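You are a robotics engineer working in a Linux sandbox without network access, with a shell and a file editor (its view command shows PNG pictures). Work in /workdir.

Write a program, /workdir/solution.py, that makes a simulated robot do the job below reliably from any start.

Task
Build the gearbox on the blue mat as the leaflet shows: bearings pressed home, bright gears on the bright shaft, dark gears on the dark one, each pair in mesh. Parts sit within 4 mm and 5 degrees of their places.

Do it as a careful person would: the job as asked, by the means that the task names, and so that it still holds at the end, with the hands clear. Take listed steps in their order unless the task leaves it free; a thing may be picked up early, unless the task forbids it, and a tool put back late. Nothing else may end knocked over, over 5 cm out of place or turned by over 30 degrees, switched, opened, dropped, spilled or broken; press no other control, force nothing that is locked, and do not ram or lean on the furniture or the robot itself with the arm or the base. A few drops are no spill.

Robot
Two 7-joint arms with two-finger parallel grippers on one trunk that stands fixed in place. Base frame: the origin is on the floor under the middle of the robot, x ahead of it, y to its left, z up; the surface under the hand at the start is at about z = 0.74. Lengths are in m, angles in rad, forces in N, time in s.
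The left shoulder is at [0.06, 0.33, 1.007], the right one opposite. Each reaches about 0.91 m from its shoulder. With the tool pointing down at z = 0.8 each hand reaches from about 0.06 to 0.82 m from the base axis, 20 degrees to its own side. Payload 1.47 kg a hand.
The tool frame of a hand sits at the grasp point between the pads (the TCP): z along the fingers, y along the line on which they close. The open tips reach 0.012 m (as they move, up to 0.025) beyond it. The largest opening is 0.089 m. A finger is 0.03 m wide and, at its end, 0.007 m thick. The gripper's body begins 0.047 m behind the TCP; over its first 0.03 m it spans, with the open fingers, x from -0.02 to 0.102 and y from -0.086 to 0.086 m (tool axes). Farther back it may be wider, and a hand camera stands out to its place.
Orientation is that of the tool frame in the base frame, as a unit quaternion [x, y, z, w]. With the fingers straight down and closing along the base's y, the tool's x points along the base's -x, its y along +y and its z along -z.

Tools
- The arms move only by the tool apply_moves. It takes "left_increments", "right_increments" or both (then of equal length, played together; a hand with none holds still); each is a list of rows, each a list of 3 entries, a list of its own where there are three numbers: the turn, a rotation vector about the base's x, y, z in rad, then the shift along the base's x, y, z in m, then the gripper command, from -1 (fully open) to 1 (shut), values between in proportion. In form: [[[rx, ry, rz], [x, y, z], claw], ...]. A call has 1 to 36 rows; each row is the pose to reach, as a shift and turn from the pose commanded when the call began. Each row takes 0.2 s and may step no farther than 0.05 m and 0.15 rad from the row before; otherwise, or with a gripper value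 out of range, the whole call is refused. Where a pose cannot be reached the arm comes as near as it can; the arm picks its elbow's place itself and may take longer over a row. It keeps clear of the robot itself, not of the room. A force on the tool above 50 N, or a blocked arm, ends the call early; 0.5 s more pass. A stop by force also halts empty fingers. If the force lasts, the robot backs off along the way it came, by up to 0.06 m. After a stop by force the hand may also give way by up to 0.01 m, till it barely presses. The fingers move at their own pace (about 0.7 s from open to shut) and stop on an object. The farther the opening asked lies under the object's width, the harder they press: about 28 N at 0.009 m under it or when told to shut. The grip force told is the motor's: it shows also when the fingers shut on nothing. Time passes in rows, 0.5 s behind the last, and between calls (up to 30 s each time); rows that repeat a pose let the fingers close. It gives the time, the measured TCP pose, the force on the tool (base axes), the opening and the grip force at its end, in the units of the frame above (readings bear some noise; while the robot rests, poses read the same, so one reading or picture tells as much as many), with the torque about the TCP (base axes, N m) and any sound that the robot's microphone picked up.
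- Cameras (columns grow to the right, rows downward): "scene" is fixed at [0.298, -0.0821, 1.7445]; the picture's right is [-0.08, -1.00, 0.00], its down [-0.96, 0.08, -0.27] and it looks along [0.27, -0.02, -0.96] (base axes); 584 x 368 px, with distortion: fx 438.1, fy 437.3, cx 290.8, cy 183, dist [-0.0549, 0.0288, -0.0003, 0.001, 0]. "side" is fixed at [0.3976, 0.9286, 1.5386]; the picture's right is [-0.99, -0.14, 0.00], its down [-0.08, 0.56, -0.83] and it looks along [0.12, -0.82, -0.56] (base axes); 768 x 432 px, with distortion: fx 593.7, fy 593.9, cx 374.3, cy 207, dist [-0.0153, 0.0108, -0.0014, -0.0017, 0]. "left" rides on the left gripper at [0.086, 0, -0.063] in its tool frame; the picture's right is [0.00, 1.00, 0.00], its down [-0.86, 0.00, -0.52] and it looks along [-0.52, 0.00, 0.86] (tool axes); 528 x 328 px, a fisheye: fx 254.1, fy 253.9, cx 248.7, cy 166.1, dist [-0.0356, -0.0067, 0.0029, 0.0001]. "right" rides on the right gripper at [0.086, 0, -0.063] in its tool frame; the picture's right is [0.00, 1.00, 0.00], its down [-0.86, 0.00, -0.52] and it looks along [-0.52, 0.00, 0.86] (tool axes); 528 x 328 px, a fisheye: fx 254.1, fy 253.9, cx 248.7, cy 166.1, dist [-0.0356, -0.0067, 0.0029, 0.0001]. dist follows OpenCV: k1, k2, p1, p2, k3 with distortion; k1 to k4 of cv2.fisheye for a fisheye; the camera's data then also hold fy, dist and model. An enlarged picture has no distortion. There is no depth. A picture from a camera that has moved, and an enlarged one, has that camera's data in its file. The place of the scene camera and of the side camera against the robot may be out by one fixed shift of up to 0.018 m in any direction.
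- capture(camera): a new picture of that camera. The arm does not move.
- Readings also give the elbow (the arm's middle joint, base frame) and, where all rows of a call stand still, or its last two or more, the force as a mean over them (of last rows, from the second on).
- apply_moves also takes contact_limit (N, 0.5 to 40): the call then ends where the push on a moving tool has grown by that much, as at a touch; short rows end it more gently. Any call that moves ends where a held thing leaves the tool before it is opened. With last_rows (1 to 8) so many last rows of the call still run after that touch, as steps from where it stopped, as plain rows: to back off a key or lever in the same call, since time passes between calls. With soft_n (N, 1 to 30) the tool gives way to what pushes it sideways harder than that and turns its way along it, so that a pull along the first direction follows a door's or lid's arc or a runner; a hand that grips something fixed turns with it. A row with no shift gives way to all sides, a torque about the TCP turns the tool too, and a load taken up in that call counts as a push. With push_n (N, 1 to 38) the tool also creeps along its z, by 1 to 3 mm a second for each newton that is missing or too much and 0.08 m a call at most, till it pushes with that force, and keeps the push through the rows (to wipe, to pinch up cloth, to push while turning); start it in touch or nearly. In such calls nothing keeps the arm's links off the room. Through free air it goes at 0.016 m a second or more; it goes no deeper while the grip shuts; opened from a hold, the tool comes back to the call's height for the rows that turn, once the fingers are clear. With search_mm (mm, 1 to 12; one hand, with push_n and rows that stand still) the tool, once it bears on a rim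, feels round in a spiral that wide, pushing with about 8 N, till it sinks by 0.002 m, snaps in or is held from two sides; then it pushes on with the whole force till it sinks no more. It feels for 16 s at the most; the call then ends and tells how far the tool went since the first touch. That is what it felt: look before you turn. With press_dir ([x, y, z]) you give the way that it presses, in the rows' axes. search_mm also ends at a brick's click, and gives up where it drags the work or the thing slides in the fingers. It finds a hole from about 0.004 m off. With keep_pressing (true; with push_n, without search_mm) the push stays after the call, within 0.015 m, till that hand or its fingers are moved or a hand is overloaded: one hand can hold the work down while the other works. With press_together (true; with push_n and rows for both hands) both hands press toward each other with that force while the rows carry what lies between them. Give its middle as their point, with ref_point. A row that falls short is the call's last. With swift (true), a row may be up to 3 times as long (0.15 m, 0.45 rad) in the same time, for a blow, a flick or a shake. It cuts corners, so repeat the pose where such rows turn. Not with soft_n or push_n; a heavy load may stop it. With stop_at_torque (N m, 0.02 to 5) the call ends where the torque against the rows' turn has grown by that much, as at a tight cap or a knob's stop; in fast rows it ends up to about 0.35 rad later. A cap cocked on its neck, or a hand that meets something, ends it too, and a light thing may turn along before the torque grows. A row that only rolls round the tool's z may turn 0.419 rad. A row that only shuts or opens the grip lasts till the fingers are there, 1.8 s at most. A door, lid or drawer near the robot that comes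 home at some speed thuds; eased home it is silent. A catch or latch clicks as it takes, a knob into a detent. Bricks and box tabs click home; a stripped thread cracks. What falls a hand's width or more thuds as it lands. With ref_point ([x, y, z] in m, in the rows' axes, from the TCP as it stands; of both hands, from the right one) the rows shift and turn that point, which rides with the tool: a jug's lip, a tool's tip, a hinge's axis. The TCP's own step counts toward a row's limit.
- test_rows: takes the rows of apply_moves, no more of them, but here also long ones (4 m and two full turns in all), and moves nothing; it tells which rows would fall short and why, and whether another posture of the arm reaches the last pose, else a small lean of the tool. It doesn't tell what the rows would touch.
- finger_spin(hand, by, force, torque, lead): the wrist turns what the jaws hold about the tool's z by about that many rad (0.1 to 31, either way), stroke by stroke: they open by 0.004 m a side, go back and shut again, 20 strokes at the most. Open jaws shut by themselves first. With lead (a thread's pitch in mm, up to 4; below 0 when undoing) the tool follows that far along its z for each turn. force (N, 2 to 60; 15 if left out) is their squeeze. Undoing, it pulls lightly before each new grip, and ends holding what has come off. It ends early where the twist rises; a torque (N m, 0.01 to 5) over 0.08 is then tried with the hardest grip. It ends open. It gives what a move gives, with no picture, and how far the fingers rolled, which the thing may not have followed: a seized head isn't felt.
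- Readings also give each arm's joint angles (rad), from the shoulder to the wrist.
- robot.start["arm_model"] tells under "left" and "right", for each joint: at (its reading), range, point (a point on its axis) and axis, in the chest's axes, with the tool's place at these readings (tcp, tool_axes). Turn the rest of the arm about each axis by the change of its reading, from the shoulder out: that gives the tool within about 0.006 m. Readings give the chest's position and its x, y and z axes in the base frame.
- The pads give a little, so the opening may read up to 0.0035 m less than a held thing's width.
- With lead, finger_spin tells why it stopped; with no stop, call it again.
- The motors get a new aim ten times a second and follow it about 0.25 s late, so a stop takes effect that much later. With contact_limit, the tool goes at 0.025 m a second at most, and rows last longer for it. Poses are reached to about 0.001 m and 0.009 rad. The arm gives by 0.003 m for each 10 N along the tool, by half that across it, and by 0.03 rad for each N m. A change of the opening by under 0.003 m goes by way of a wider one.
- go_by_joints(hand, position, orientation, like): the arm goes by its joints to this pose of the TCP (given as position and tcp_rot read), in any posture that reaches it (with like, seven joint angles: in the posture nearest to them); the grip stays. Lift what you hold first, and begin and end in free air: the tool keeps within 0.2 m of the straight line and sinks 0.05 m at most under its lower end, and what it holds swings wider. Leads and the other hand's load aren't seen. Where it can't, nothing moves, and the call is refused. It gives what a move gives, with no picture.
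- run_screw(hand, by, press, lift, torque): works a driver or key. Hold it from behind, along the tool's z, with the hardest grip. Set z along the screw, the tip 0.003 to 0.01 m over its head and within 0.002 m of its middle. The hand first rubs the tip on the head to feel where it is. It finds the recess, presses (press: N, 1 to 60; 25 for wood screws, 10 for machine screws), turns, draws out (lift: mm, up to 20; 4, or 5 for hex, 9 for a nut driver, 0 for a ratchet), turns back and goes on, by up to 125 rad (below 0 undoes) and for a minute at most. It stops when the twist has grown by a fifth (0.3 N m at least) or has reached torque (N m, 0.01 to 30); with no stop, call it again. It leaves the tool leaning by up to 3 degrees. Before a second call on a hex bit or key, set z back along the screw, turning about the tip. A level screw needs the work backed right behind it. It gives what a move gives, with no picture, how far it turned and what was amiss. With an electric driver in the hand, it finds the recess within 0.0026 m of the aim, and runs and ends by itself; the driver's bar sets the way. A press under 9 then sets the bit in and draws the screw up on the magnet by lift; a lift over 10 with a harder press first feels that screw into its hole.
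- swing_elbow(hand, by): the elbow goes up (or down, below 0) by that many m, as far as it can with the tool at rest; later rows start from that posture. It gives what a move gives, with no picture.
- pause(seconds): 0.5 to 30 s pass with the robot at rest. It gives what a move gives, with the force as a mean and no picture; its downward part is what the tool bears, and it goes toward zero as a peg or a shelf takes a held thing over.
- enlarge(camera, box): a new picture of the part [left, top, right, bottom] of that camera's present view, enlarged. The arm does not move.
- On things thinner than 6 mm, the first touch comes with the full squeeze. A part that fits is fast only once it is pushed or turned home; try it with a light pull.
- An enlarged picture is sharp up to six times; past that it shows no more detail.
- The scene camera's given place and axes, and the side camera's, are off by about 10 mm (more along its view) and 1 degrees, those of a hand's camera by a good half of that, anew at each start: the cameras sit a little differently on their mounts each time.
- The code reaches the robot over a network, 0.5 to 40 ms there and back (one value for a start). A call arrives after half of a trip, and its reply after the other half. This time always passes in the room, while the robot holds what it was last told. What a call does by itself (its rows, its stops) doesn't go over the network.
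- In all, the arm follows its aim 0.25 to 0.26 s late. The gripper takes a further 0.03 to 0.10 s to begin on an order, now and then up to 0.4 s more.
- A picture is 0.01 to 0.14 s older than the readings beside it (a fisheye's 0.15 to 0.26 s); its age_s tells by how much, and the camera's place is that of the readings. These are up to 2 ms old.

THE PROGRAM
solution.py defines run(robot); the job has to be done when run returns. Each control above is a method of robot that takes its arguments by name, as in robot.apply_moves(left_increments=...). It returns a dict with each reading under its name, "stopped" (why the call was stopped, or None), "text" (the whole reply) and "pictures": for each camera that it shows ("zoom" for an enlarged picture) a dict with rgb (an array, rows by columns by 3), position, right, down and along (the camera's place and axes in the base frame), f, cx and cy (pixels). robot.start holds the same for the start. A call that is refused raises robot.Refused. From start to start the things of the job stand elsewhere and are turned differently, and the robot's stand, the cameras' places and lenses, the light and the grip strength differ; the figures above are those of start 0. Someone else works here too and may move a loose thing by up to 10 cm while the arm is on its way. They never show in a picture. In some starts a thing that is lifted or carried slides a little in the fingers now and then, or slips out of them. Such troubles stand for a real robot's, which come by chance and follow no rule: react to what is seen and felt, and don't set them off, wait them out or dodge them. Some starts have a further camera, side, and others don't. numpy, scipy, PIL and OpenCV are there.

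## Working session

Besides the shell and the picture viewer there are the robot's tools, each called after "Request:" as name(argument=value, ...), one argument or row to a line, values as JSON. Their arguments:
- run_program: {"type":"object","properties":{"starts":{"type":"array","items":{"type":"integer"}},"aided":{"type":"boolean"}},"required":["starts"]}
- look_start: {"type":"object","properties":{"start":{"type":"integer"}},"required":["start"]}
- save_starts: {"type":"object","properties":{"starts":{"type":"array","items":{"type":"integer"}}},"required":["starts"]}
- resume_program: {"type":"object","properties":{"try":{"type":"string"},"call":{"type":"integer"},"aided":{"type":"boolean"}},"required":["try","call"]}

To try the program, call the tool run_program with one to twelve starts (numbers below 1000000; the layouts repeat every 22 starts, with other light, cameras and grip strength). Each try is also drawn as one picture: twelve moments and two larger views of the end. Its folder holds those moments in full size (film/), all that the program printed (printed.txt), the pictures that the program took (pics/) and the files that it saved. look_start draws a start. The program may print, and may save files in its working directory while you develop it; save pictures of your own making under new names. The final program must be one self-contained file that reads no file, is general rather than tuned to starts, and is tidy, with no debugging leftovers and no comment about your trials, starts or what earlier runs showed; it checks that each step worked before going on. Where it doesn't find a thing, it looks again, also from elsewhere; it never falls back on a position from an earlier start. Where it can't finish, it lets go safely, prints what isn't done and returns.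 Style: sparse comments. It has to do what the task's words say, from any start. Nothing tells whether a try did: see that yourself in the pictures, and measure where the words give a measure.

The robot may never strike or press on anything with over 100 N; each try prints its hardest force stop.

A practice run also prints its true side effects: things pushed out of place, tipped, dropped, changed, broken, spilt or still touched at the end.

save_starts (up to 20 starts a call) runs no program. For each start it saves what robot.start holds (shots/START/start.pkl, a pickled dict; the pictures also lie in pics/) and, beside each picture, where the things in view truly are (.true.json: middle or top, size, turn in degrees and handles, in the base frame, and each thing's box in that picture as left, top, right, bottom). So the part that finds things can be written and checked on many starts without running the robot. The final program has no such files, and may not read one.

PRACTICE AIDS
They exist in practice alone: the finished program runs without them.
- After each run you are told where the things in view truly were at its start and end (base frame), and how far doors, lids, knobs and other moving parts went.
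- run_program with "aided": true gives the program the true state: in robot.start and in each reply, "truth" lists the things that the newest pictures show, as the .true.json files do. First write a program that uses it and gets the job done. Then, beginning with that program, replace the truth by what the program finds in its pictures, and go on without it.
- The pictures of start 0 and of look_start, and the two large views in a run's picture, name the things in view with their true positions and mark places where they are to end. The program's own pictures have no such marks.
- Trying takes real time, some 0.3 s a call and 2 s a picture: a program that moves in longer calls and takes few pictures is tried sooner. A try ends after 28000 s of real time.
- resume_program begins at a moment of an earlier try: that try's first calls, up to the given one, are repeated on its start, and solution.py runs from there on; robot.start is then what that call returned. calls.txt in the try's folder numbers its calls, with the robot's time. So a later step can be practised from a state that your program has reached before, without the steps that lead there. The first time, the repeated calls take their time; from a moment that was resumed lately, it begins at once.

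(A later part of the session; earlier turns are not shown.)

```bash
cd /workdir && cat src/picture.py src/case.py src/parts.py
```

```text
CAMERA_PLACE = np.array([0.086, 0.0, -0.063])
CAMERA_AXES = np.array([[0.0, 1.0, 0.0], [-0.85592, 0.0, -0.51711], [-0.51711, 0.0, 0.85592]])


class Camera:
    """What is learnt about a hand camera: its mount's error (shift, turn) and how it shows grey."""

    def __init__(self):
        self.mount, self.grey = np.zeros(6), np.ones(3)


class Picture:
    def __init__(self, data, camera, opening=0.0):
        self.rgb, self.camera, self.opening = data["rgb"], camera, opening
        self.place = np.array(data["position"])
        left, _, right = np.linalg.svd([data["right"], data["down"], data["along"]])
        self.axes = left @ right
        self.focus = np.array([data["f"], data.get("fy", data["f"])])
        self.centre = np.array([data["cx"], data["cy"]]) - 0.5
        self.fisheye = data["dist"] if data.get("model") == "fisheye" else None
        self.size = np.array(self.rgb.shape[1::-1])
        self.smooth = cv2.GaussianBlur(np.sqrt(self.rgb.astype(np.float32)), (0, 0), 0.8)
        self.field = None

    @property
    def eye(self):
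        return self.place + self.camera.mount[:3] @ self.axes

    def tool(self):
        rotation = self.axes.T @ CAMERA_AXES
        return self.place - rotation @ CAMERA_PLACE, rotation

    def project(self, points):
        local = (points - self.eye) @ (self.axes.T @ turn_of(self.camera.mount[3:]))
        flat, depth = local[..., :2], local[..., 2:]
        if self.fisheye is None:
            return flat / np.maximum(depth, 1e-3) * self.focus + self.centre
        angle = np.arctan2(norm(flat)[..., None], depth)
        bent = angle * (1 + sum(k * angle ** (2 * i + 2) for i, k in enumerate(self.fisheye)))
        return unit(flat) * bent * self.focus + self.centre

    def shows(self, pixels, border=3):
        return ((pixels > border) & (pixels < self.size - 1 - border)).all(-1)

    def past_fingers(self, points):
        position, rotation = self.tool()
        eye, local = (self.eye - position) @ rotation, (points - position) @ rotation
        clear = True
        for face in (0.015, -0.015):
            share = np.minimum((eye[0] - face) / np.maximum(eye[0] - local[..., :1], 1e-6), 1)
            x, y, z = np.moveaxis(eye + share * (local - eye), -1, 0)
            clear &= (x > 0.016) | (z > 0.028) | ((abs(y) < self.opening / 2) & (z > -0.04))
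        return clear

    def sample(self, image, pixels):
        grid = pixels.astype(np.float32).reshape(-1, pixels.shape[-2], 2)
        values = cv2.remap(image, grid, None, cv2.INTER_LINEAR, borderMode=cv2.BORDER_REPLICATE)
        return values.reshape(pixels.shape[:-1] + image.shape[2:])

    def normals(self, points, tangents):
        pixels = self.project(points)
        along = unit(self.project(points + 1e-4 * tangents) - pixels)
        return pixels, along[..., ::-1] * [1, -1]

    def nearest_edges(self, points, tangents, reach):
        """For each point the strongest edge within reach (pixels) across its tangent, and its normal."""
        pixels, normals = self.normals(points, tangents)
        steps = np.arange(-reach - 1, reach + 1.1, 0.5)
        strip = self.sample(self.smooth, pixels[:, None] + steps[:, None] * normals[:, None])
        slope = norm(ndimage.gaussian_filter1d(strip, 1.2, axis=1, order=1, mode="nearest"))
        peaks = (slope[:, 1:-1] > slope[:, :-2]) & (slope[:, 1:-1] >= slope[:, 2:])
        best = (peaks * slope[:, 1:-1] / (1 + (steps[1:-1] / reach * 2) ** 2)).argmax(1)
        before, top, after = (slope[np.arange(len(best)), best + i] for i in range(3))
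        offsets = steps[best + 1] + 0.25 * (before - after) / np.minimum(before - 2 * top + after, -1e-9)
        found = peaks.any(1) & (top > 0.03) & self.shows(pixels, reach + 2)
        return pixels + offsets[:, None] * normals, normals, found

    def edge_support(self, points, tangents, width=None):
        """For each point, from -1 to 1: how well there is an edge along its tangent, peaking within width if given."""
        pixels, normals = self.normals(points, tangents)
        if self.field is None:
            self.field = edge_field(self.smooth)
        support = (self.sample(self.field, pixels) * doubled(normals)).sum(-1)
        if width is None:
            return support
        stride = normals * np.maximum(width * self.focus[0] / norm(points - self.eye), 0.8)[..., None]
        colours = np.array([self.sample(self.smooth, pixels + step * stride) for step in np.arange(-2.5, 3)])
        slopes = (np.diff(colours, axis=0) ** 2).sum(-1)
        return support * np.maximum(slopes[2], 0.5 * slopes[1:4].max(0)) / (slopes.max(0) + 1e-6)

    def colour(self, points):
        return np.median(self.sample(self.smooth, self.project(points)), 0) / self.camera.grey

    def plan_edges(self, cells):
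        """The edge field of the picture laid on a grid of points."""
        pixels = self.project(cells)
        return edge_field(self.sample(self.smooth, pixels)) * self.shows(pixels)[..., None]

    def middle(self):
        ray = np.append((self.size / 2 - self.centre) / self.focus, 1) @ self.axes
        return self.eye + ray * (TABLE - self.eye[2]) / ray[2]


def doubled(directions):
    x, y = directions[..., 0], directions[..., 1]
    return np.stack([x * x - y * y, 2 * x * y], -1)


def edge_field(image):
    """Edge directions as doubled angles, saturating at weak contrast."""
    dx, dy = (cv2.Sobel(image, cv2.CV_32F, *order, scale=1 / 8) for order in ((1, 0), (0, 1)))
    xx, yy, xy = ((a * b) @ np.ones(3, np.float32) for a, b in ((dx, dx), (dy, dy), (dx, dy)))
    return np.dstack([xx - yy, 2 * xy]) / (xx + yy + 0.2 ** 2)[..., None]


def match(field, points, tangents, step):
    """Mean edge support of a flat outline, for its origin at each cell of a plan's edge field."""
    cells = np.round(points[:, :2] / step).astype(int)
    half = abs(cells).max()
    kernel = np.zeros((2 * half + 1, 2 * half + 1, 2), np.float32)
    np.add.at(kernel, tuple((cells + half).T), doubled(tangents[:, :2] * [1, -1]) / len(points))
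    return sum(cv2.filter2D(field[..., i], -1, kernel[..., i], borderType=cv2.BORDER_CONSTANT) for i in range(2))


def square_grid(middle, span, step):
    offsets = np.arange(-span, span, step)
    return middle + np.stack(np.meshgrid(offsets, offsets, 0, indexing="ij"), -1)[:, :, 0]


def circle(centre, radius, count=32):
    angles = around(count)
    return centre + radius * heading(angles), heading(angles + math.pi / 2)


def segment(begin, end, count):
    return np.linspace(begin, end, count + 2)[1:-1], np.tile(unit(np.subtract(end, begin)), (count, 1))


def polygon(corners, spacing):
    corners = np.array(corners, float)
    return joined([segment(a, b, int(norm(b - a) / spacing)) for a, b in zip(corners, np.roll(corners, -1, 0))])


def joined(pieces):
    return tuple(np.concatenate(column) for column in zip(*pieces))


def fit_edges(pictures, outline, guess, spread, reaches):
    """Adjusts values so that outline(values, picture) -> points, tangents lies on the pictures' edges."""
    values = guess
    for reach in reaches:
        edges = [picture.nearest_edges(*outline(values, picture), reach) for picture in pictures]

        def misfit(trial):
            gaps = [((picture.project(outline(trial, picture)[0]) - pixels) * normals).sum(1)[found]
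                    for picture, (pixels, normals, found) in zip(pictures, edges)]
            return np.concatenate([softened(np.concatenate(gaps) / (0.15 * reach)), (trial - guess) / spread])

        values = least_squares(misfit, values, x_scale=spread, max_nfev=8).x
    return values


def softened(residuals):
    return np.sign(residuals) * np.sqrt(np.log1p(residuals ** 2))
# The case in mm: origin on the table under the bright shaft, the dark shaft toward -y.
RIM, FLOOR = 54, 38
BRIGHT_SEAT, DARK_SEAT, DRUM_HOLE, SPINDLE_HOLE = (0, 0), (0, -39.74), (50.1, -15.05), (27.4, -78.9)
DOWEL_HOLES = ((-41.08, 24.11), (55.2, -100.47))
BOLT_HOLES = ((33.03, 108.24), (-20.99, 108.22), (55.09, 66.21), (-43.06, 66.21), (66.15, 14.12), (78.22, -50.08),
              (12.06, -112.47), (-32.1, -82.28), (-51.21, -28.07))
RIM_HOLES = [(*hole, 5.05) for hole in DOWEL_HOLES] + [(*hole, 2.84) for hole in BOLT_HOLES]
CRANK = (5.9, 68.3)
CHAMBER = np.array([(*BRIGHT_SEAT, 26.5), (*DARK_SEAT, 42), (*SPINDLE_HOLE, 28), (*DRUM_HOLE, 23)])
CLAMPS = (72.6, -62.4)


class Frame:
    """Something that stands on the table; pose is its x, y, z and yaw. Its own places are in mm."""

    def __init__(self, pose):
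        self.pose = np.array(pose)
        self.turn = turn_of(self.pose[3] * UP)

    def spot(self, place, height=0):
        return self.pose[:3] + self.turn @ [*place, height] * MM

    def lay(self, points, tangents):
        return self.pose[:3] + points @ self.turn.T * MM, tangents @ self.turn.T

    def local(self, points):
        return np.moveaxis((points - self.pose[:3]) @ self.turn / MM, -1, 0)


def rim_holes():
    return [circle(np.array([x, y, RIM]), radius, 24) for x, y, radius in RIM_HOLES]


def chamber_corners(grown=0.0):
    outward = heading(around(360))
    widest = CHAMBER[(outward[:, :2] @ CHAMBER[:, :2].T + CHAMBER[:, 2]).argmax(1)]
    return widest[:, :2] + (widest[:, 2:] + grown) * outward[:, :2]


def rim_outline():
    corners = np.concatenate([chamber_corners(), chamber_corners()[:1]])
    length = np.concatenate([[0], np.cumsum(norm(np.diff(corners, axis=0)))])
    stops = np.linspace(0, length[-1], 160, endpoint=False)
    wall = np.stack([*(np.interp(stops, length, column) for column in corners.T), np.full(160, RIM)], 1)
    crank = circle(np.array([*CRANK, RIM]), 38.7, 100)
    return joined([(wall, unit(np.roll(wall, -1, 0) - np.roll(wall, 1, 0))), crank, *rim_holes()])


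class CaseShape:
    """Distances in plan (mm) to the case's outside, its chamber and its clamps."""
    HALF, STEP = 190, 0.5

    def __init__(self):
        x, y, _ = np.moveaxis(square_grid(0, self.HALF, self.STEP), -1, 0)

        def disc(place, radius):
            return np.hypot(x - place[0], y - place[1]) < radius

        def inside(corners):
            cells = np.round((corners[:, ::-1] + self.HALF) / self.STEP * 16).astype(np.int32)
            return cv2.fillPoly(np.zeros(x.shape, np.uint8), [cells], 1, shift=4) > 0

        body = inside(chamber_corners(6.5)) | disc(CRANK, 45.3) | ((abs(x - 5.7) < 30.5) & (abs(y - 100) < 18.5))
        body |= np.any([disc(hole, 7.3) for hole in BOLT_HOLES] + [disc(hole, 10.4) for hole in DOWEL_HOLES], 0)
        body = self.signed(self.signed(body) < 10) < -10
        bars = np.any([(abs(x - 10) < 84) & (abs(y - at) < 17.5) for at in CLAMPS], 0)
        bolts = np.any([disc((end, at), 9.5) for at in CLAMPS for end in (-62, 85.5)], 0)
        layers = body & ~inside(chamber_corners()), body, bolts, bars
        self.distances = np.dstack([self.signed(layer) for layer in layers]).astype(np.float32)
        self.tops = np.array([RIM, FLOOR, 27, 17])

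    def signed(self, mask):
        return (ndimage.distance_transform_edt(~mask) - ndimage.distance_transform_edt(mask) + mask - 0.5) * self.STEP

    def at(self, x, y):
        last = len(self.distances) - 1
        return self.distances[tuple(np.clip(np.round((v + self.HALF) / self.STEP), 0, last).astype(int) for v in (x, y))]


def locate(pictures, outline, middle, span, step, yaws):
    """The best fit of an outline (mm, on few levels) within span of middle: its score and frame."""
    points, tangents = outline
    cells, best = square_grid(middle[:3], span, step), (-1, None)
    fields = {level: cv2.GaussianBlur(sum(each.plan_edges(cells + level * MM * UP) for each in pictures), (0, 0), 1.0)
              for level in set(points[:, 2])}
    for yaw in yaws:
        turn, score = turn_of(yaw * UP), 0
        for level, field in fields.items():
            on = points[:, 2] == level
            score = score + match(field, points[on] @ turn.T * MM, tangents[on] @ turn.T, step) * on.mean()
        cell = np.unravel_index(score.argmax(), score.shape)
        if score[cell] > best[0]:
            best = score[cell], Frame([*cells[cell], yaw])
    return best


def settle(pictures, outline, frame, reaches):
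    """The frame moved and turned on the table till its outline lies on the pictures' edges."""
    def moved(change):
        return Frame(frame.pose + np.insert(change, 2, 0))

    return moved(fit_edges(pictures, lambda change, _: moved(change).lay(*outline), np.zeros(3), np.array([0.02, 0.02, 0.1]), reaches))


def hole_pixel(picture, points, tangents):
    shifts = square_grid(0, 0.004, 0.0004).reshape(-1, 1, 3)
    guess = shifts[picture.edge_support(points + shifts, tangents).mean(1).argmax(), 0]
    outward = unit(points - points.mean(0))
    x, y, _ = fit_edges([picture], lambda v, _: (points + v * [1, 1, 0] + v[2] * outward, tangents), guess, np.full(3, 0.003), (3, 2))
    pixel = picture.project(points.mean(0) + [x, y, 0])
    return pixel if picture.shows(pixel, 16) else pixel * np.nan


def calibrate(pictures, case):
    """Fits a hand camera's mount to pictures of the rim's holes. Gives the case, and how many holes fit in each."""
    camera, poses = pictures[0].camera, [(picture.place, picture.axes) for picture in pictures]
    guess = np.concatenate([np.zeros(6), case.pose, np.zeros(6 * len(pictures))])
    spread = np.array([0.006] * 3 + [0.012] * 3 + [0.02, 0.02, 0.001, 0.1] + ([0.0003] * 3 + [0.001] * 3) * len(pictures))
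    centres = np.array([(x, y, RIM) for x, y, _ in RIM_HOLES])
    sights = []
    for picture in pictures:
        seen = locate([picture], rim_outline(), case.pose, 0.16, 0.001, case.pose[3] + np.arange(-0.07, 0.08, 0.02))[1]
        sights.append([hole_pixel(picture, *seen.lay(*hole)) for hole in rim_holes()])

    def gaps(values):
        camera.mount = values[:6]
        for picture, (place, axes), error in zip(pictures, poses, values[10:].reshape(-1, 6)):
            picture.place, picture.axes = place + error[:3], axes @ turn_of(error[3:])
        points = Frame(values[6:10]).lay(centres, centres)[0]
        return np.array([picture.project(points) for picture in pictures]) - sights

    def misfit(values, scale):
        return np.concatenate([softened(np.nan_to_num(gaps(values)).ravel() / scale), (values - guess) / spread])

    values = guess
    for scale in (20, 2, 0.25):
        values = least_squares(misfit, values, x_scale=spread, args=[scale]).x
    case = Frame(values[6:10])
    floor = case.lay(*circle(np.array([35, -48, FLOOR]), 12))[0]
    camera.grey = np.median(np.concatenate([each.sample(each.smooth, each.project(floor)) for each in pictures]), 0)
    return case, (norm(gaps(values)) < 0.7).sum(1)
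@dataclass(frozen=True)
class Kind:
    """A turned part, in mm."""
    name: str
    stack: tuple  # (radius, top) of its cylinders from the foot up
    marks: tuple  # (radius, height) of the edges seen from above
    colour: str
    paint: tuple  # (radius, height) of circles of that colour; a third one lies just outside it
    holds: tuple  # (radius, height of the finger tips) of the ways to hold it, the best first
    teeth: int = 0

    @property
    def height(self):
        return self.stack[-1][1]

    @property
    def radius(self):
        return max(self.stack)[0]

    @property
    def slender(self):
        return self.height > 1.9 * self.radius

    def cylinders(self):
        return [(radius, low, top) for (radius, top), low in zip(self.stack, [0] + [top for _, top in self.stack])]


def band(inner, outer, level):
    return (0.7 * inner + 0.3 * outer, level), (0.3 * inner + 0.7 * outer, level), (outer + 1.4, level)


def gear(name, teeth, colour, inner, outer, level=10.2):
    tip = 0.9 * teeth + 1.8
    return Kind(name, ((9, 2), (tip, 10), (9, 12)), ((outer, level), (inner, level), (6.6, 11.5)), colour,
                band(inner, outer, level), ((tip - 0.2, 2.5), (tip - 0.2, 4), (tip - 0.2, 5.5)), teeth)


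def shaft(name, length, colour):
    return Kind(name, ((6, 20), (9, 23), (6.5, length)), ((4.6, length), (6.5, length - 1.7), (9, 23)), colour,
                ((2.5, length),), ((6.5, length - 24), (6.5, length - 14)))


BEARING = Kind("bearing", ((14, 10),), ((11.8, 10), (8, 10), (14, 9.5), (5.9, 9.5)), "seal", band(8, 11.8, 10), ((14, 4.5), (14, 5.5)))
COLLAR = Kind("collar", ((11, 9),), ((11, 8.6), (6.6, 8.6)), "gold", band(6.6, 11, 9), ((11, 2.5), (11, 4.5)))
DOWEL = Kind("dowel", ((5, 20),), ((5, 19), (3.2, 19)), "steel", ((4.1, 19.7),), ((5, 11), (5, 14)))
DRUM = Kind("shift drum", ((6, 16), (16, 68), (6, 84)), ((15.8, 67.7), (6, 83)), "steel", ((3, 84), (13.5, 68)),
            ((16, 50), (16, 59), (6, 71)))
BRIGHT_SHAFT, DARK_SHAFT, SPINDLE = shaft("bright shaft", 102, "steel"), shaft("dark shaft", 92, "dark"), shaft("spindle", 62, "gold")
PINION = replace(gear("kick pinion", 22, "gold", 9.7, 15.7), paint=band(6.6, 9.3, 12))
BRIGHT_GEARS = (gear("bright red gear", 13, "seal", 7.2, 8.8, 12), gear("bright yellow gear", 17, "gold", 9, 12.8),
                gear("bright green gear", 20, "green", 9.2, 14.2), gear("bright blue gear", 23, "blue", 9.9, 15.6))
DARK_GEARS = (gear("dark red gear", 31, "red", 14.4, 20.1), gear("dark yellow gear", 27, "gold", 12.4, 18.1),
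              gear("dark green gear", 24, "green", 11, 16.5), gear("dark blue gear", 21, "blue", 9.3, 15.1))
KIT = [BEARING, COLLAR, DOWEL] * 2 + [DRUM, BRIGHT_SHAFT, DARK_SHAFT, SPINDLE, PINION, *BRIGHT_GEARS, *DARK_GEARS]


def slab_gap(*beyond):
    """Distance to a solid, from how far a point lies beyond each of its square-set faces."""
    return np.sqrt(sum(np.maximum(v, 0) ** 2 for v in beyond)) + np.minimum(functools.reduce(np.maximum, beyond), 0)


@dataclass(eq=False)
class Part:
    kind: Kind
    foot: np.ndarray
    axis: np.ndarray
    sights: tuple = ()

    @property
    def score(self):
        return np.mean([score for score, _ in self.sights])

    @property
    def sure(self):
        enough = 1 if not self.kind.slender and self.score > 0.45 else 2
        return len(self.sights) >= enough and self.score > 0.33

    @property
    def upright(self):
        return self.axis[2] > 0.8

    @property
    def centre(self):
        return self.at(self.kind.height / 2)

    def at(self, height):
        return self.foot + height * MM * self.axis

    def moved(self, shift, turn=(0, 0, 0)):
        axis = turn_of(turn) @ self.axis
        return replace(self, foot=self.centre + shift - axis * self.kind.height / 2 * MM, axis=axis)

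    def carried(self, position, rotation):
        return Part(self.kind, position + rotation @ self.foot, rotation @ self.axis)

    def relative(self, position, rotation):
        return Part(self.kind, (self.foot - position) @ rotation, self.axis @ rotation)

    def gap(self, points):
        offset = (points - self.foot) / MM
        along = offset @ self.axis
        out = np.sqrt(np.maximum((offset ** 2).sum(-1) - along ** 2, 0))
        gaps = [slab_gap(out - radius, abs(along - (low + top) / 2) - (top - low) / 2) for radius, low, top in self.kind.cylinders()]
        return np.min(gaps, 0) * MM

    def ring(self, radius, height, count=32):
        first = unit(np.cross(self.axis, [0.0, 1.0, 0.0] if abs(self.axis[2]) > 0.7 else UP))
        axes = np.array([first, np.cross(self.axis, first), self.axis])
        points, tangents = circle(height * UP, radius, count)
        return self.foot + points @ axes * MM, tangents @ axes

    def balls(self):
        if not self.kind.slender:
            rim = self.ring(self.kind.radius - 5, self.kind.height / 2, 12)[0]
            return np.column_stack([rim, np.full(12, self.kind.height / 2 * MM)])
        return np.array([(*self.at(height), radius * MM) for radius, low, top in self.kind.cylinders()
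                         for height in np.arange(low + min(radius, (top - low) / 2), top, radius)])

    def outline(self, eye):
        rims = [(radius, end) for radius, *ends in self.kind.cylinders() for end in ends]
        pieces = [self.ring(*mark) for mark in (self.kind.marks if self.upright or not self.kind.slender else rims)]
        if self.kind.slender:
            sight = eye - self.centre
            sight -= sight @ self.axis * self.axis
            for radius, low, top in self.kind.cylinders():
                lean = min(radius * MM / norm(sight), 1.0)
                for side in (-1, 1):
                    out = (side * math.sqrt(1 - lean ** 2) * np.cross(self.axis, unit(sight)) + lean * unit(sight)) * radius * MM
                    pieces.append(segment(self.at(low) + out, self.at(top) + out, int((top - low) / (4 if self.upright else 2))))
        return joined(pieces)
```

```bash
cd /workdir && cat src/bench.py src/sight.py hooks.py off.py
```

```text
MAT_HALF, MAT_FROM_CASE = (260, 375), (106, -5.5)
LEAFLET_HALF, LEAFLET_TOP, LEAFLET_FROM_CASE = 210, (148, 257), (173, 1.5)
RACK_HALF, RACK_STEPS = 95, ((-40, 0, 10), (0, 43, 25))
RACK_HOLES = [(21.5, y, 25, 6.5) for y in (-70.5, -20.5, 24.5, 70)] + [(-22.5, y, 10, 5.7) for y in (-0.5, 48.5)]
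RAY_STOPS = np.concatenate([np.arange(2, 130, 4), np.arange(130, 260, 15)]) * MM


def mat_outline():
    return polygon([(a * MAT_HALF[0], b * MAT_HALF[1], 0) for a, b in ((-1, -1), (-1, 1), (1, 1), (1, -1))], 10)


def leaflet_outline():
    back, top = LEAFLET_TOP
    return polygon([(0, -LEAFLET_HALF, 3), (0, LEAFLET_HALF, 3), (back, LEAFLET_HALF, top), (back, -LEAFLET_HALF, top)], 6)


def rack_outline():
    steps = [polygon([(near, -RACK_HALF, top), (near, RACK_HALF, top), (far, RACK_HALF, top), (far, -RACK_HALF, top)], 4)
             for near, far, top in RACK_STEPS]
    return joined(steps + [circle(np.array(hole[:3]), hole[3], 16) for hole in RACK_HOLES])


class Bench:
    """What stands on the table, as far as it is known."""

    def __init__(self):
        self.shape = CaseShape()
        self.case = self.mat = self.leaflet = self.rack = None
        self.loose, self.fitted = [], []
        self.surveyed = False

    def set_case(self, case):
        self.case = case
        self.mat, self.leaflet = (Frame([*case.spot(place), case.pose[3]]) for place in (MAT_FROM_CASE, LEAFLET_FROM_CASE))

    def room_gap(self, points):
        x, y, z = self.mat.local(points)
        left = MAT_HALF[1] + 15 - y
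        gaps = [z, MAT_HALF[0] + 13 - x, y + MAT_HALF[1] + 13, slab_gap(left, -MAT_HALF[0] - x, z - 110), slab_gap(left + 15, 40 - x, z - 280)]
        x, y, z = self.leaflet.local(points)
        back, top = LEAFLET_TOP
        face = (z * back - (x + 3) * top) / math.hypot(back, top)
        return np.min([*gaps, slab_gap(np.maximum(face, z - top - 5), abs(y) - LEAFLET_HALF - 2)], 0) * MM

    def fixture_gap(self, points):
        x, y, z = self.case.local(points)
        gaps = slab_gap(self.shape.at(x, y), z[..., None] - self.shape.tops).min(-1)
        if self.rack:
            x, y, z = self.rack.local(points)
            for near, far, top in RACK_STEPS:
                gaps = np.minimum(gaps, slab_gap(np.maximum(near - x, x - far), abs(y) - RACK_HALF, z - top))
        return gaps * MM

    def solid_gap(self, points, without=None):
        """Distance from each point to the nearest known thing; exact up to 0.06."""
        gaps = np.minimum(self.room_gap(points), 0.12)
        low = points[..., 2] < TABLE + 0.2
        near = points[low]
        if len(near):
            least, (first, last) = self.fixture_gap(near), (near.min(0), near.max(0))
            for part in self.loose + self.fitted:
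                if part is not without and norm(part.centre - np.clip(part.centre, first, last)) < 0.12:
                    close = abs(near - part.centre).max(1) < 0.12
                    least[close] = np.minimum(least[close], part.gap(near[close]))
            gaps[low] = np.minimum(gaps[low], least)
        return gaps

    def gap(self, points, without=None):
        """As solid_gap, but keeping high over whatever has not been looked at yet."""
        x, y, z = np.moveaxis(points, -1, 0)
        if self.case is None:
            return np.min([z - TABLE - 0.12, y + 0.47, np.maximum(0.73 - x, z - TABLE - 0.28)], 0)
        return np.minimum(self.solid_gap(points, without), 0.12 if self.surveyed else z - TABLE - 0.11)

    def hidden(self, points, eye, without=None):
        rays = points[..., None, :] + unit(eye - points)[..., None, :] * RAY_STOPS[:, None]
        return (self.solid_gap(rays, without) < -0.0004).any(-1)

    def support(self, points):
        """Height (mm) of the level that a loose part would stand on at each place; nan where none could."""
        x, y, _ = self.case.local(points)
        inside = self.shape.at(x, y) < -2
        height = (inside * self.shape.tops).max(-1).astype(float)
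        height[inside[..., :3].any(-1)] = np.nan
        if self.rack:
            x, y, _ = self.rack.local(points)
            for near, _, top in RACK_STEPS:
                height[(near + 3 < x) & (x < RACK_STEPS[1][1] - 3) & (abs(y) < RACK_HALF - 3)] = top
        height[self.room_gap(points * [1, 1, 0] + (TABLE + 0.008) * UP) < 0] = np.nan
        return height

    def rack_places(self, kind):
        return [Part(kind, self.rack.spot((x, y), top - 20), UP) for x, y, top, _ in RACK_HOLES if top > 20 and self.rack]

    def skyline(self, point):
        """The top of what stands in the case, for a point in it; else of the table."""
        if self.shape.at(*self.case.local(point)[:2])[1] > 0:
            return self.case.pose[2]
        return max([self.case.spot((0, 0), RIM)[2]] + [part.at(part.kind.height)[2] for part in self.fitted])

    def free_spot(self, kind):
        """Where to stand a part down, in easy reach of both arms."""
        if kind in (BRIGHT_SHAFT, DARK_SHAFT):
            return max(self.rack_places(kind), key=lambda place: min([norm(place.foot - part.foot) for part in self.loose] + [0.09]))
        middle = self.case.spot((-115, 60))
        cells = square_grid(middle, 0.16, 0.01).reshape(-1, 3)
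        cells = cells[(self.mat.local(cells)[0] > -MAT_HALF[0] - 50) & (self.support(cells) == 0)]
        room = np.min([self.fixture_gap(cells + 0.008 * UP)] + [part.gap(cells + 0.008 * UP) for part in self.loose], 0)
        return Part(kind, cells[(np.minimum(room - kind.radius * MM, 0.04) - 0.08 * norm(cells - middle)).argmax()], UP)
PLAN_STEP = 0.0008
LEAST_TINTS = {"red": (0.07, -0.033, -0.037), "seal": (0.036, -0.016, -0.02), "gold": (0.036, 0.014, -0.05),
               "green": (-0.04, 0.05, -0.01), "blue": (-0.06, -0.012, 0.072)}
SLIDE_FLAT = np.array([[0.003, 0, 0, 0, 0, 0], [0, 0.003, 0, 0, 0, 0]])
SLIDE_AND_SPIN = np.array([*SLIDE_FLAT, [0, 0, 0, 0, 0, 0.06]])


def peaks(score, count):
    cells = np.argwhere((score == cv2.dilate(score, np.ones((9, 9)))) & (score > 0.15))
    return sorted(map(tuple, cells), key=lambda cell: -score[cell])[:count]


def ground(bench, picture, step):
    """A grid over what a picture shows, laid on whatever a part could stand on; and where one could."""
    middle = at_height(picture.middle(), bench.case.pose[2])
    cells = square_grid(middle, min(0.2, 0.7 * norm(middle - picture.eye) * picture.size[0] / picture.focus[0]), step)
    support = cv2.resize(bench.support(cells[1::3, 1::3]), cells.shape[:2], interpolation=cv2.INTER_NEAREST)
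    return cells + np.nan_to_num(support)[..., None] * MM * UP, np.isfinite(support)


def standing_guesses(bench, picture, kinds):
    feet, possible = ground(bench, picture, PLAN_STEP)
    fields, guesses = {}, []
    for kind in kinds:
        if kind in (BRIGHT_SHAFT, DARK_SHAFT, SPINDLE):
            guesses += bench.rack_places(kind)
        if kind in (BRIGHT_SHAFT, DARK_SHAFT):
            continue
        level = kind.marks[0][1]
        if round(level / 3) not in fields:
            fields[round(level / 3)] = picture.plan_edges(feet + level * MM * UP)
        rings = joined([circle(0, radius * MM, 64) for radius, height in kind.marks if abs(height - level) < 2])
        score = match(fields[round(level / 3)], *rings, PLAN_STEP) * possible
        guesses += [Part(kind, feet[cell].copy(), UP) for cell in peaks(score, 16 if kind.slender else 4)]
    return guesses


def lying(kind, place, yaw):
    slope = 2.5 / (kind.height - 23) if kind.stack[1:2] == ((9, 23),) else 0
    axis = unit(heading(yaw) - slope * UP)
    lift = kind.radius - slope * (kind.height / 2 - 23)
    return Part(kind, place + (lift * UP - kind.height / 2 * axis) * MM, axis)


def lying_guesses(bench, picture, kinds):
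    guesses = []
    for kind in kinds:
        step = 1.6 * PLAN_STEP if kind.height > 40 else PLAN_STEP
        places, possible = ground(bench, picture, step)
        field = cv2.GaussianBlur(picture.plan_edges(places + kind.radius * MM * UP), (0, 0), 1.0)
        best, yaws = np.zeros(possible.shape, np.float32), np.zeros(possible.shape)
        for yaw in np.arange(0, math.pi, 0.08 if kind.height > 40 else 0.2):
            points, tangents = lying(kind, np.zeros(3), yaw).outline(UP)
            level = abs(tangents[:, 2]) < 0.7
            score = match(field, points[level], unit(tangents[level] * [1, 1, 0]), step) * possible
            yaws[score > best], best = yaw, np.maximum(best, score)
        guesses += [lying(kind, places[cell], yaws[cell] + flip) for cell in peaks(best, 3) for flip in (0, math.pi)]
    return guesses


def seen_outline(bench, part, picture, known=None):
    """Which points of the part's outline the picture shows; None if too few."""
    points = part.outline(picture.eye)[0]
    shown = picture.shows(picture.project(points)) & picture.past_fingers(points)
    if shown.mean() < 0.4 or not picture.shows(picture.project(part.at(part.kind.height))):
        return None
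    rays = points[:, None] + unit(picture.eye - points)[:, None] * RAY_STOPS[:24, None]
    facing = part.gap(rays).min(1) > -0.0004
    shown &= facing & ~bench.hidden(points, picture.eye, known)
    return shown if shown.sum() > 0.55 * facing.sum() else None


def ramp(value, low, high):
    return float(np.clip((value - low) / (high - low), 0, 1))


def paint_match(part, picture):
    kind = part.kind
    if part.upright or not kind.slender:
        colours = np.array([picture.colour(part.ring(*ring)[0]) for ring in kind.paint])
    else:
        colours = picture.colour(segment(part.at(0.25 * kind.height), part.at(0.85 * kind.height), 20)[0] + 0.004 * UP)[None]
    levels, tints = colours[:2].mean(1), colours / (colours.sum(1, keepdims=True) + 1e-6) - 1 / 3
    if kind.colour not in LEAST_TINTS:
        shade = ramp(levels.min(), 0.62, 0.8) if kind.colour == "steel" else ramp(levels[0], 0.82, 0.7) * ramp(levels[0], 0.3, 0.42)
        return shade * ramp(norm(tints).max(), 0.05, 0.03)
    least = np.array(LEAST_TINTS[kind.colour])
    amounts = tints @ least / (least @ least)
    ends = ramp(amounts[2] / max(amounts[:2].min(), 1e-6), 1, 0.7) if len(amounts) > 2 else ramp(levels[0], 0.45, 0.6)
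    return ramp(amounts[:2].min(), 0.4, 0.9) * ramp(unit(tints[:2].mean(0)) @ unit(least), 0.86, 0.95) * ends


def tooth_match(part, picture):
    teeth = part.kind.teeth
    if not teeth:
        return 1.0
    colours = picture.sample(picture.smooth, picture.project(part.ring(0.9 * teeth, 9.5, 8 * teeth)[0]))
    power = (abs(np.fft.rfft(colours, axis=0) / len(colours)) ** 2).sum(1)
    return min(1.0, 0.4 + 1.2 * math.sqrt(power[teeth] / (power[8:teeth + 8].sum() + 0.005)))


def sighted(bench, part, picture, known=None, span=0.004, freedoms=None):
    """The part fitted to one picture near where it is thought to be, with its score from 0 to 1; None if not shown."""
    shown = seen_outline(bench, part, picture, known)
    if shown is None:
        return None
    if freedoms is None:
        freedoms = SLIDE_FLAT if part.upright else SLIDE_AND_SPIN

    def outline(placed):
        return [values[shown] for values in placed.outline(picture.eye)]

    def changed(amounts):
        change = amounts @ freedoms
        return part.moved(change[:3], change[3:])

    if span:
        shifts = square_grid(0, span, 0.0008).reshape(-1, 3)[:, :2] @ unit(freedoms[:2, :3])
        points, tangents = outline(part)
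        support = picture.edge_support(points[::2] + shifts[:, None], tangents[::2], 0.0009).mean(1)
        part = part.moved(shifts[support.argmax()])
    scale = picture.focus[0] / norm(picture.eye - part.centre)
    reaches = [max(1.5, width * scale) for width in ((0.001, 0.0006) if part.upright else (0.0025, 0.0012, 0.0007))]
    part = changed(fit_edges([picture], lambda amounts, _: outline(changed(amounts)), np.zeros(len(freedoms)), np.ones(len(freedoms)), reaches))
    score = max(picture.edge_support(*outline(part), 0.0007).mean(), 0) * paint_match(part, picture) * tooth_match(part, picture)
    return replace(part, sights=((score, picture.eye),))


def fair_sight(part, picture):
    sight = picture.eye - part.centre
    return norm(sight) < 0.52 and unit(sight)[2] > 0.6


def clashes(part, other):
    balls = part.balls()
    return (other.gap(balls[:, :3]) - balls[:, 3]).min() < -0.003


def recheck(bench, picture):
    """Corrects the known loose parts by a picture, and forgets those that it shows are not there."""
    for part in sorted(bench.loose, key=lambda each: each.score):
        found = sighted(bench, part, picture, part) if fair_sight(part, picture) else None
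        if found is None:
            continue
        if found.score < (0.15 if part.sure else 0.24):
            bench.loose.remove(part)
            continue
        if norm(picture.eye - part.centre) < 1.2 * min(norm(eye - part.centre) for _, eye in part.sights) + 0.05:
            part.foot, part.axis = found.foot, found.axis
        part.sights += found.sights


def discover(bench, picture, guesses):
    """Adds the guesses that a picture bears out, in place of weaker ones at the same spot."""
    found = []
    for guess in guesses:
        rivals = [part for part in bench.loose if clashes(guess, part)]
        if any(part.score > 0.6 or (part.kind == guess.kind and part.axis @ guess.axis > 0.9) for part in rivals):
            continue
        if fair_sight(guess, picture) and paint_match(guess, picture) > 0.15:
            found.append(sighted(bench, guess, picture, next(iter(rivals), None), 0.007 if guess.kind.height > 40 else 0))
    for part in sorted((each for each in found if each and each.score > 0.33), key=lambda each: -each.score):
        rivals = [other for other in bench.loose if clashes(part, other)]
        if all(part.score > other.score + 0.1 * other.sure for other in rivals) and not any(clashes(part, other) for other in bench.fitted):
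            if rivals or seen_outline(bench, part, picture) is not None:
                bench.loose = [other for other in bench.loose if other not in rivals] + [part]
import builtins, pickle, traceback
_log=open('log.txt','w'); _t0=time.time(); _S={'t':0,'n':0,'pics':0}
np.set_printoptions(precision=2,suppress=True,linewidth=250)
def _short(g): return g.kind.name.replace('bright','b').replace('dark','d').replace(' gear','').replace(' ','')+('' if g.upright else '~')
def _fmt(a):
    if isinstance(a,Part): return f"{_short(a)}@{(a.foot*1e3).round(1)}"+(f" s{a.score:.2f}x{len(a.sights)}" if a.sights else '')
    if isinstance(a,Bench): return ' '.join(f"{_short(g)}({g.centre[0]*1e3:.0f},{g.centre[1]*1e3:.0f}){g.score:.2f}{'' if g.sure else '?'}" for g in a.loose)
    if isinstance(a,Stroke): return f"[c{a.cost:.1f} yaw{math.atan2(-a.rotation[1,0],-a.rotation[0,0])%6.283:.2f} p{math.asin(-a.rotation[2,0]):.2f} o{a.opening*1e3:.0f} d{a.drop*1e3:.1f}]"
    if isinstance(a,Plan): return f"{a.arm.side} c{a.cost:.1f} {_fmt(a.pick)} {_fmt(a.place)} to {(a.target.foot*1e3).round()}"
    if isinstance(a,(float,np.floating)): return f"{a:.2f}"
    return str(a).replace('\n',' | ')
def trace(*a): builtins.print(f"{_S['t']:.0f}s #{_S['n']} p{_S['pics']}",*map(_fmt,a),file=_log,flush=True)
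def print(*a): trace('PRINT',*a); builtins.print(*a)
class _Robot:
    def __init__(s,r): s._r=r; s.start=r.start; s.Refused=r.Refused
    def __getattr__(s,name):
        f=getattr(s._r,name)
        def g(**k):
            r=f(**k); _S['n']+=1; _S['t']=r.get('time',_S['t'])
            if name in('capture','enlarge'): _S['pics']+=1
            h=[l for l in r.get('text','').splitlines() if l.startswith('heard')]
            if h or (r.get('stopped') and 'contact_limit' not in k): trace('  >',name,r.get('stopped'),h)
            return r
        return g
_pic=Arm.picture
def _picture(s,*a,**k):
    p=_pic(s,*a,**k); b=s.bench
    pickle.dump(dict(jpg=cv2.imencode('.png',p.rgb)[1],position=p.place,right=p.axes[0],down=p.axes[1],along=p.axes[2],f=p.focus[0],fy=p.focus[1],cx=p.centre[0]+.5,cy=p.centre[1]+.5,model='fisheye' if p.fisheye is not None else None,dist=p.fisheye,
      opening=p.opening,arm=s.side,mount=s.camera.mount,grey=s.camera.grey,frames=[f and f.pose for f in(b.case,b.mat,b.leaflet,b.rack)],loose=[(g.kind.name,g.foot,g.axis,g.sights) for g in b.loose],fitted=[(g.kind.name,g.foot,g.axis,()) for g in b.fitted],held=s.held and (s.held.kind.name,s.held.foot,s.held.axis,()),n=_S['n']),_pk); _pk.flush()
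    return p
Arm.picture=_picture; _pk=open('pics.pkl','wb')
_run=run
def run(robot):
    try: _run(_Robot(robot))
    except Exception: trace('EXC',traceback.format_exc()); builtins.print(traceback.format_exc()[-600:])
    trace('END real',time.time()-_t0,'cpu',time.process_time())
import pickle,sys,glob,json
from PIL import Image
ns=globals()
for f in ('head','util','kin','picture','case','parts','bench','sight','arm','plan','job'):
    try: exec(compile(open(f'/workdir/src/{f}.py').read(),f'src/{f}.py','exec'),ns)
    except FileNotFoundError: pass
np.set_printoptions(precision=2,suppress=True,linewidth=200,legacy='1.25')
from dev import grid
def load(n,run='016'):
    L=pickle.load(open(f'/workdir/runs/{run}_start{n}/log.pkl','rb')); M={'right':Camera(),'left':Camera()}; out={}
    for e in L: out.setdefault((e['arm'],e['tag']),[]).append(Picture(e,M[e['arm']]))
    return out,M
def cal(n):
    P,M=load(n); c=pickle.load(open(f'/workdir/tmp/cal{n}.pkl','rb')); M['right'].mount=c[0]; M['left'].mount=c[1]; case=Frame(c[2]-[0,0,.054,0])
    fl=case.lay(*circle(np.array([35,-48,FLOOR]),12))[0]
    for a in M: M[a].grey=np.median(np.concatenate([e.sample(e.smooth,e.project(fl)) for e in P[a,'case']]),0)
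    return P,case
def bench_for(n,B=None):
    P,c=cal(n); B=B or Bench(); B.set_case(c); B.rack=Frame(pickle.load(open(f'/workdir/tmp/rack{n}.pkl','rb'))); B.loose=[]; B.fitted=[]; return P,B
def rgbplan(p,middle,span,step):
    px=p.project(square_grid(np.array(middle),span,step)); return (np.clip(p.sample(p.smooth,px)**2,0,255)*p.shows(px)[...,None]).astype(np.uint8)
def draw(p,pts,im=None,col=(255,0,255)):
    im=p.rgb.copy() if im is None else im
    for q in p.project(pts):
        if p.shows(q,1): im[int(round(q[1])),int(round(q[0]))]=col
    return im
def truth(n):
    T={}
    for f in glob.glob(f'/workdir/shots/{n%22}/pics/*.true.json'):
        for t in json.load(open(f))['things']: T[t['name'],tuple(np.round(t['centre'],2))]=t
    return list(T.values())
STARTS=(0,1,9,14,15,29)
def short(g): return g.kind.name.replace('bright','b').replace('dark','d').replace(' gear','').replace(' ','')+('' if g.upright else '~')
def crop(B,p,part,txt,half=None,n=180,known=None):
    q=p.project(part.centre); s=(half or max(part.kind.height*0.6,part.kind.radius*1.5))*MM*p.focus[0]/norm(p.eye-part.centre); h=n//2; k=h/s
    im=cv2.warpAffine(p.rgb,np.array([[k,0,h-k*q[0]],[0,k,h-k*q[1]]]),(n,n),flags=cv2.INTER_CUBIC)
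    sh=seen_outline(B,part,p,known); pts=part.outline(p.eye)[0]
    for u in (p.project(pts if sh is None else pts[sh])-q)*k+h:
        if (0<u).all() and (u<n-1).all(): im[int(round(u[1])),int(round(u[0]))]=(255,0,255)
    cv2.putText(im,txt,(2,12),0,0.4,(255,255,0)); return im
KIND={k.name:k for k in KIT}
```

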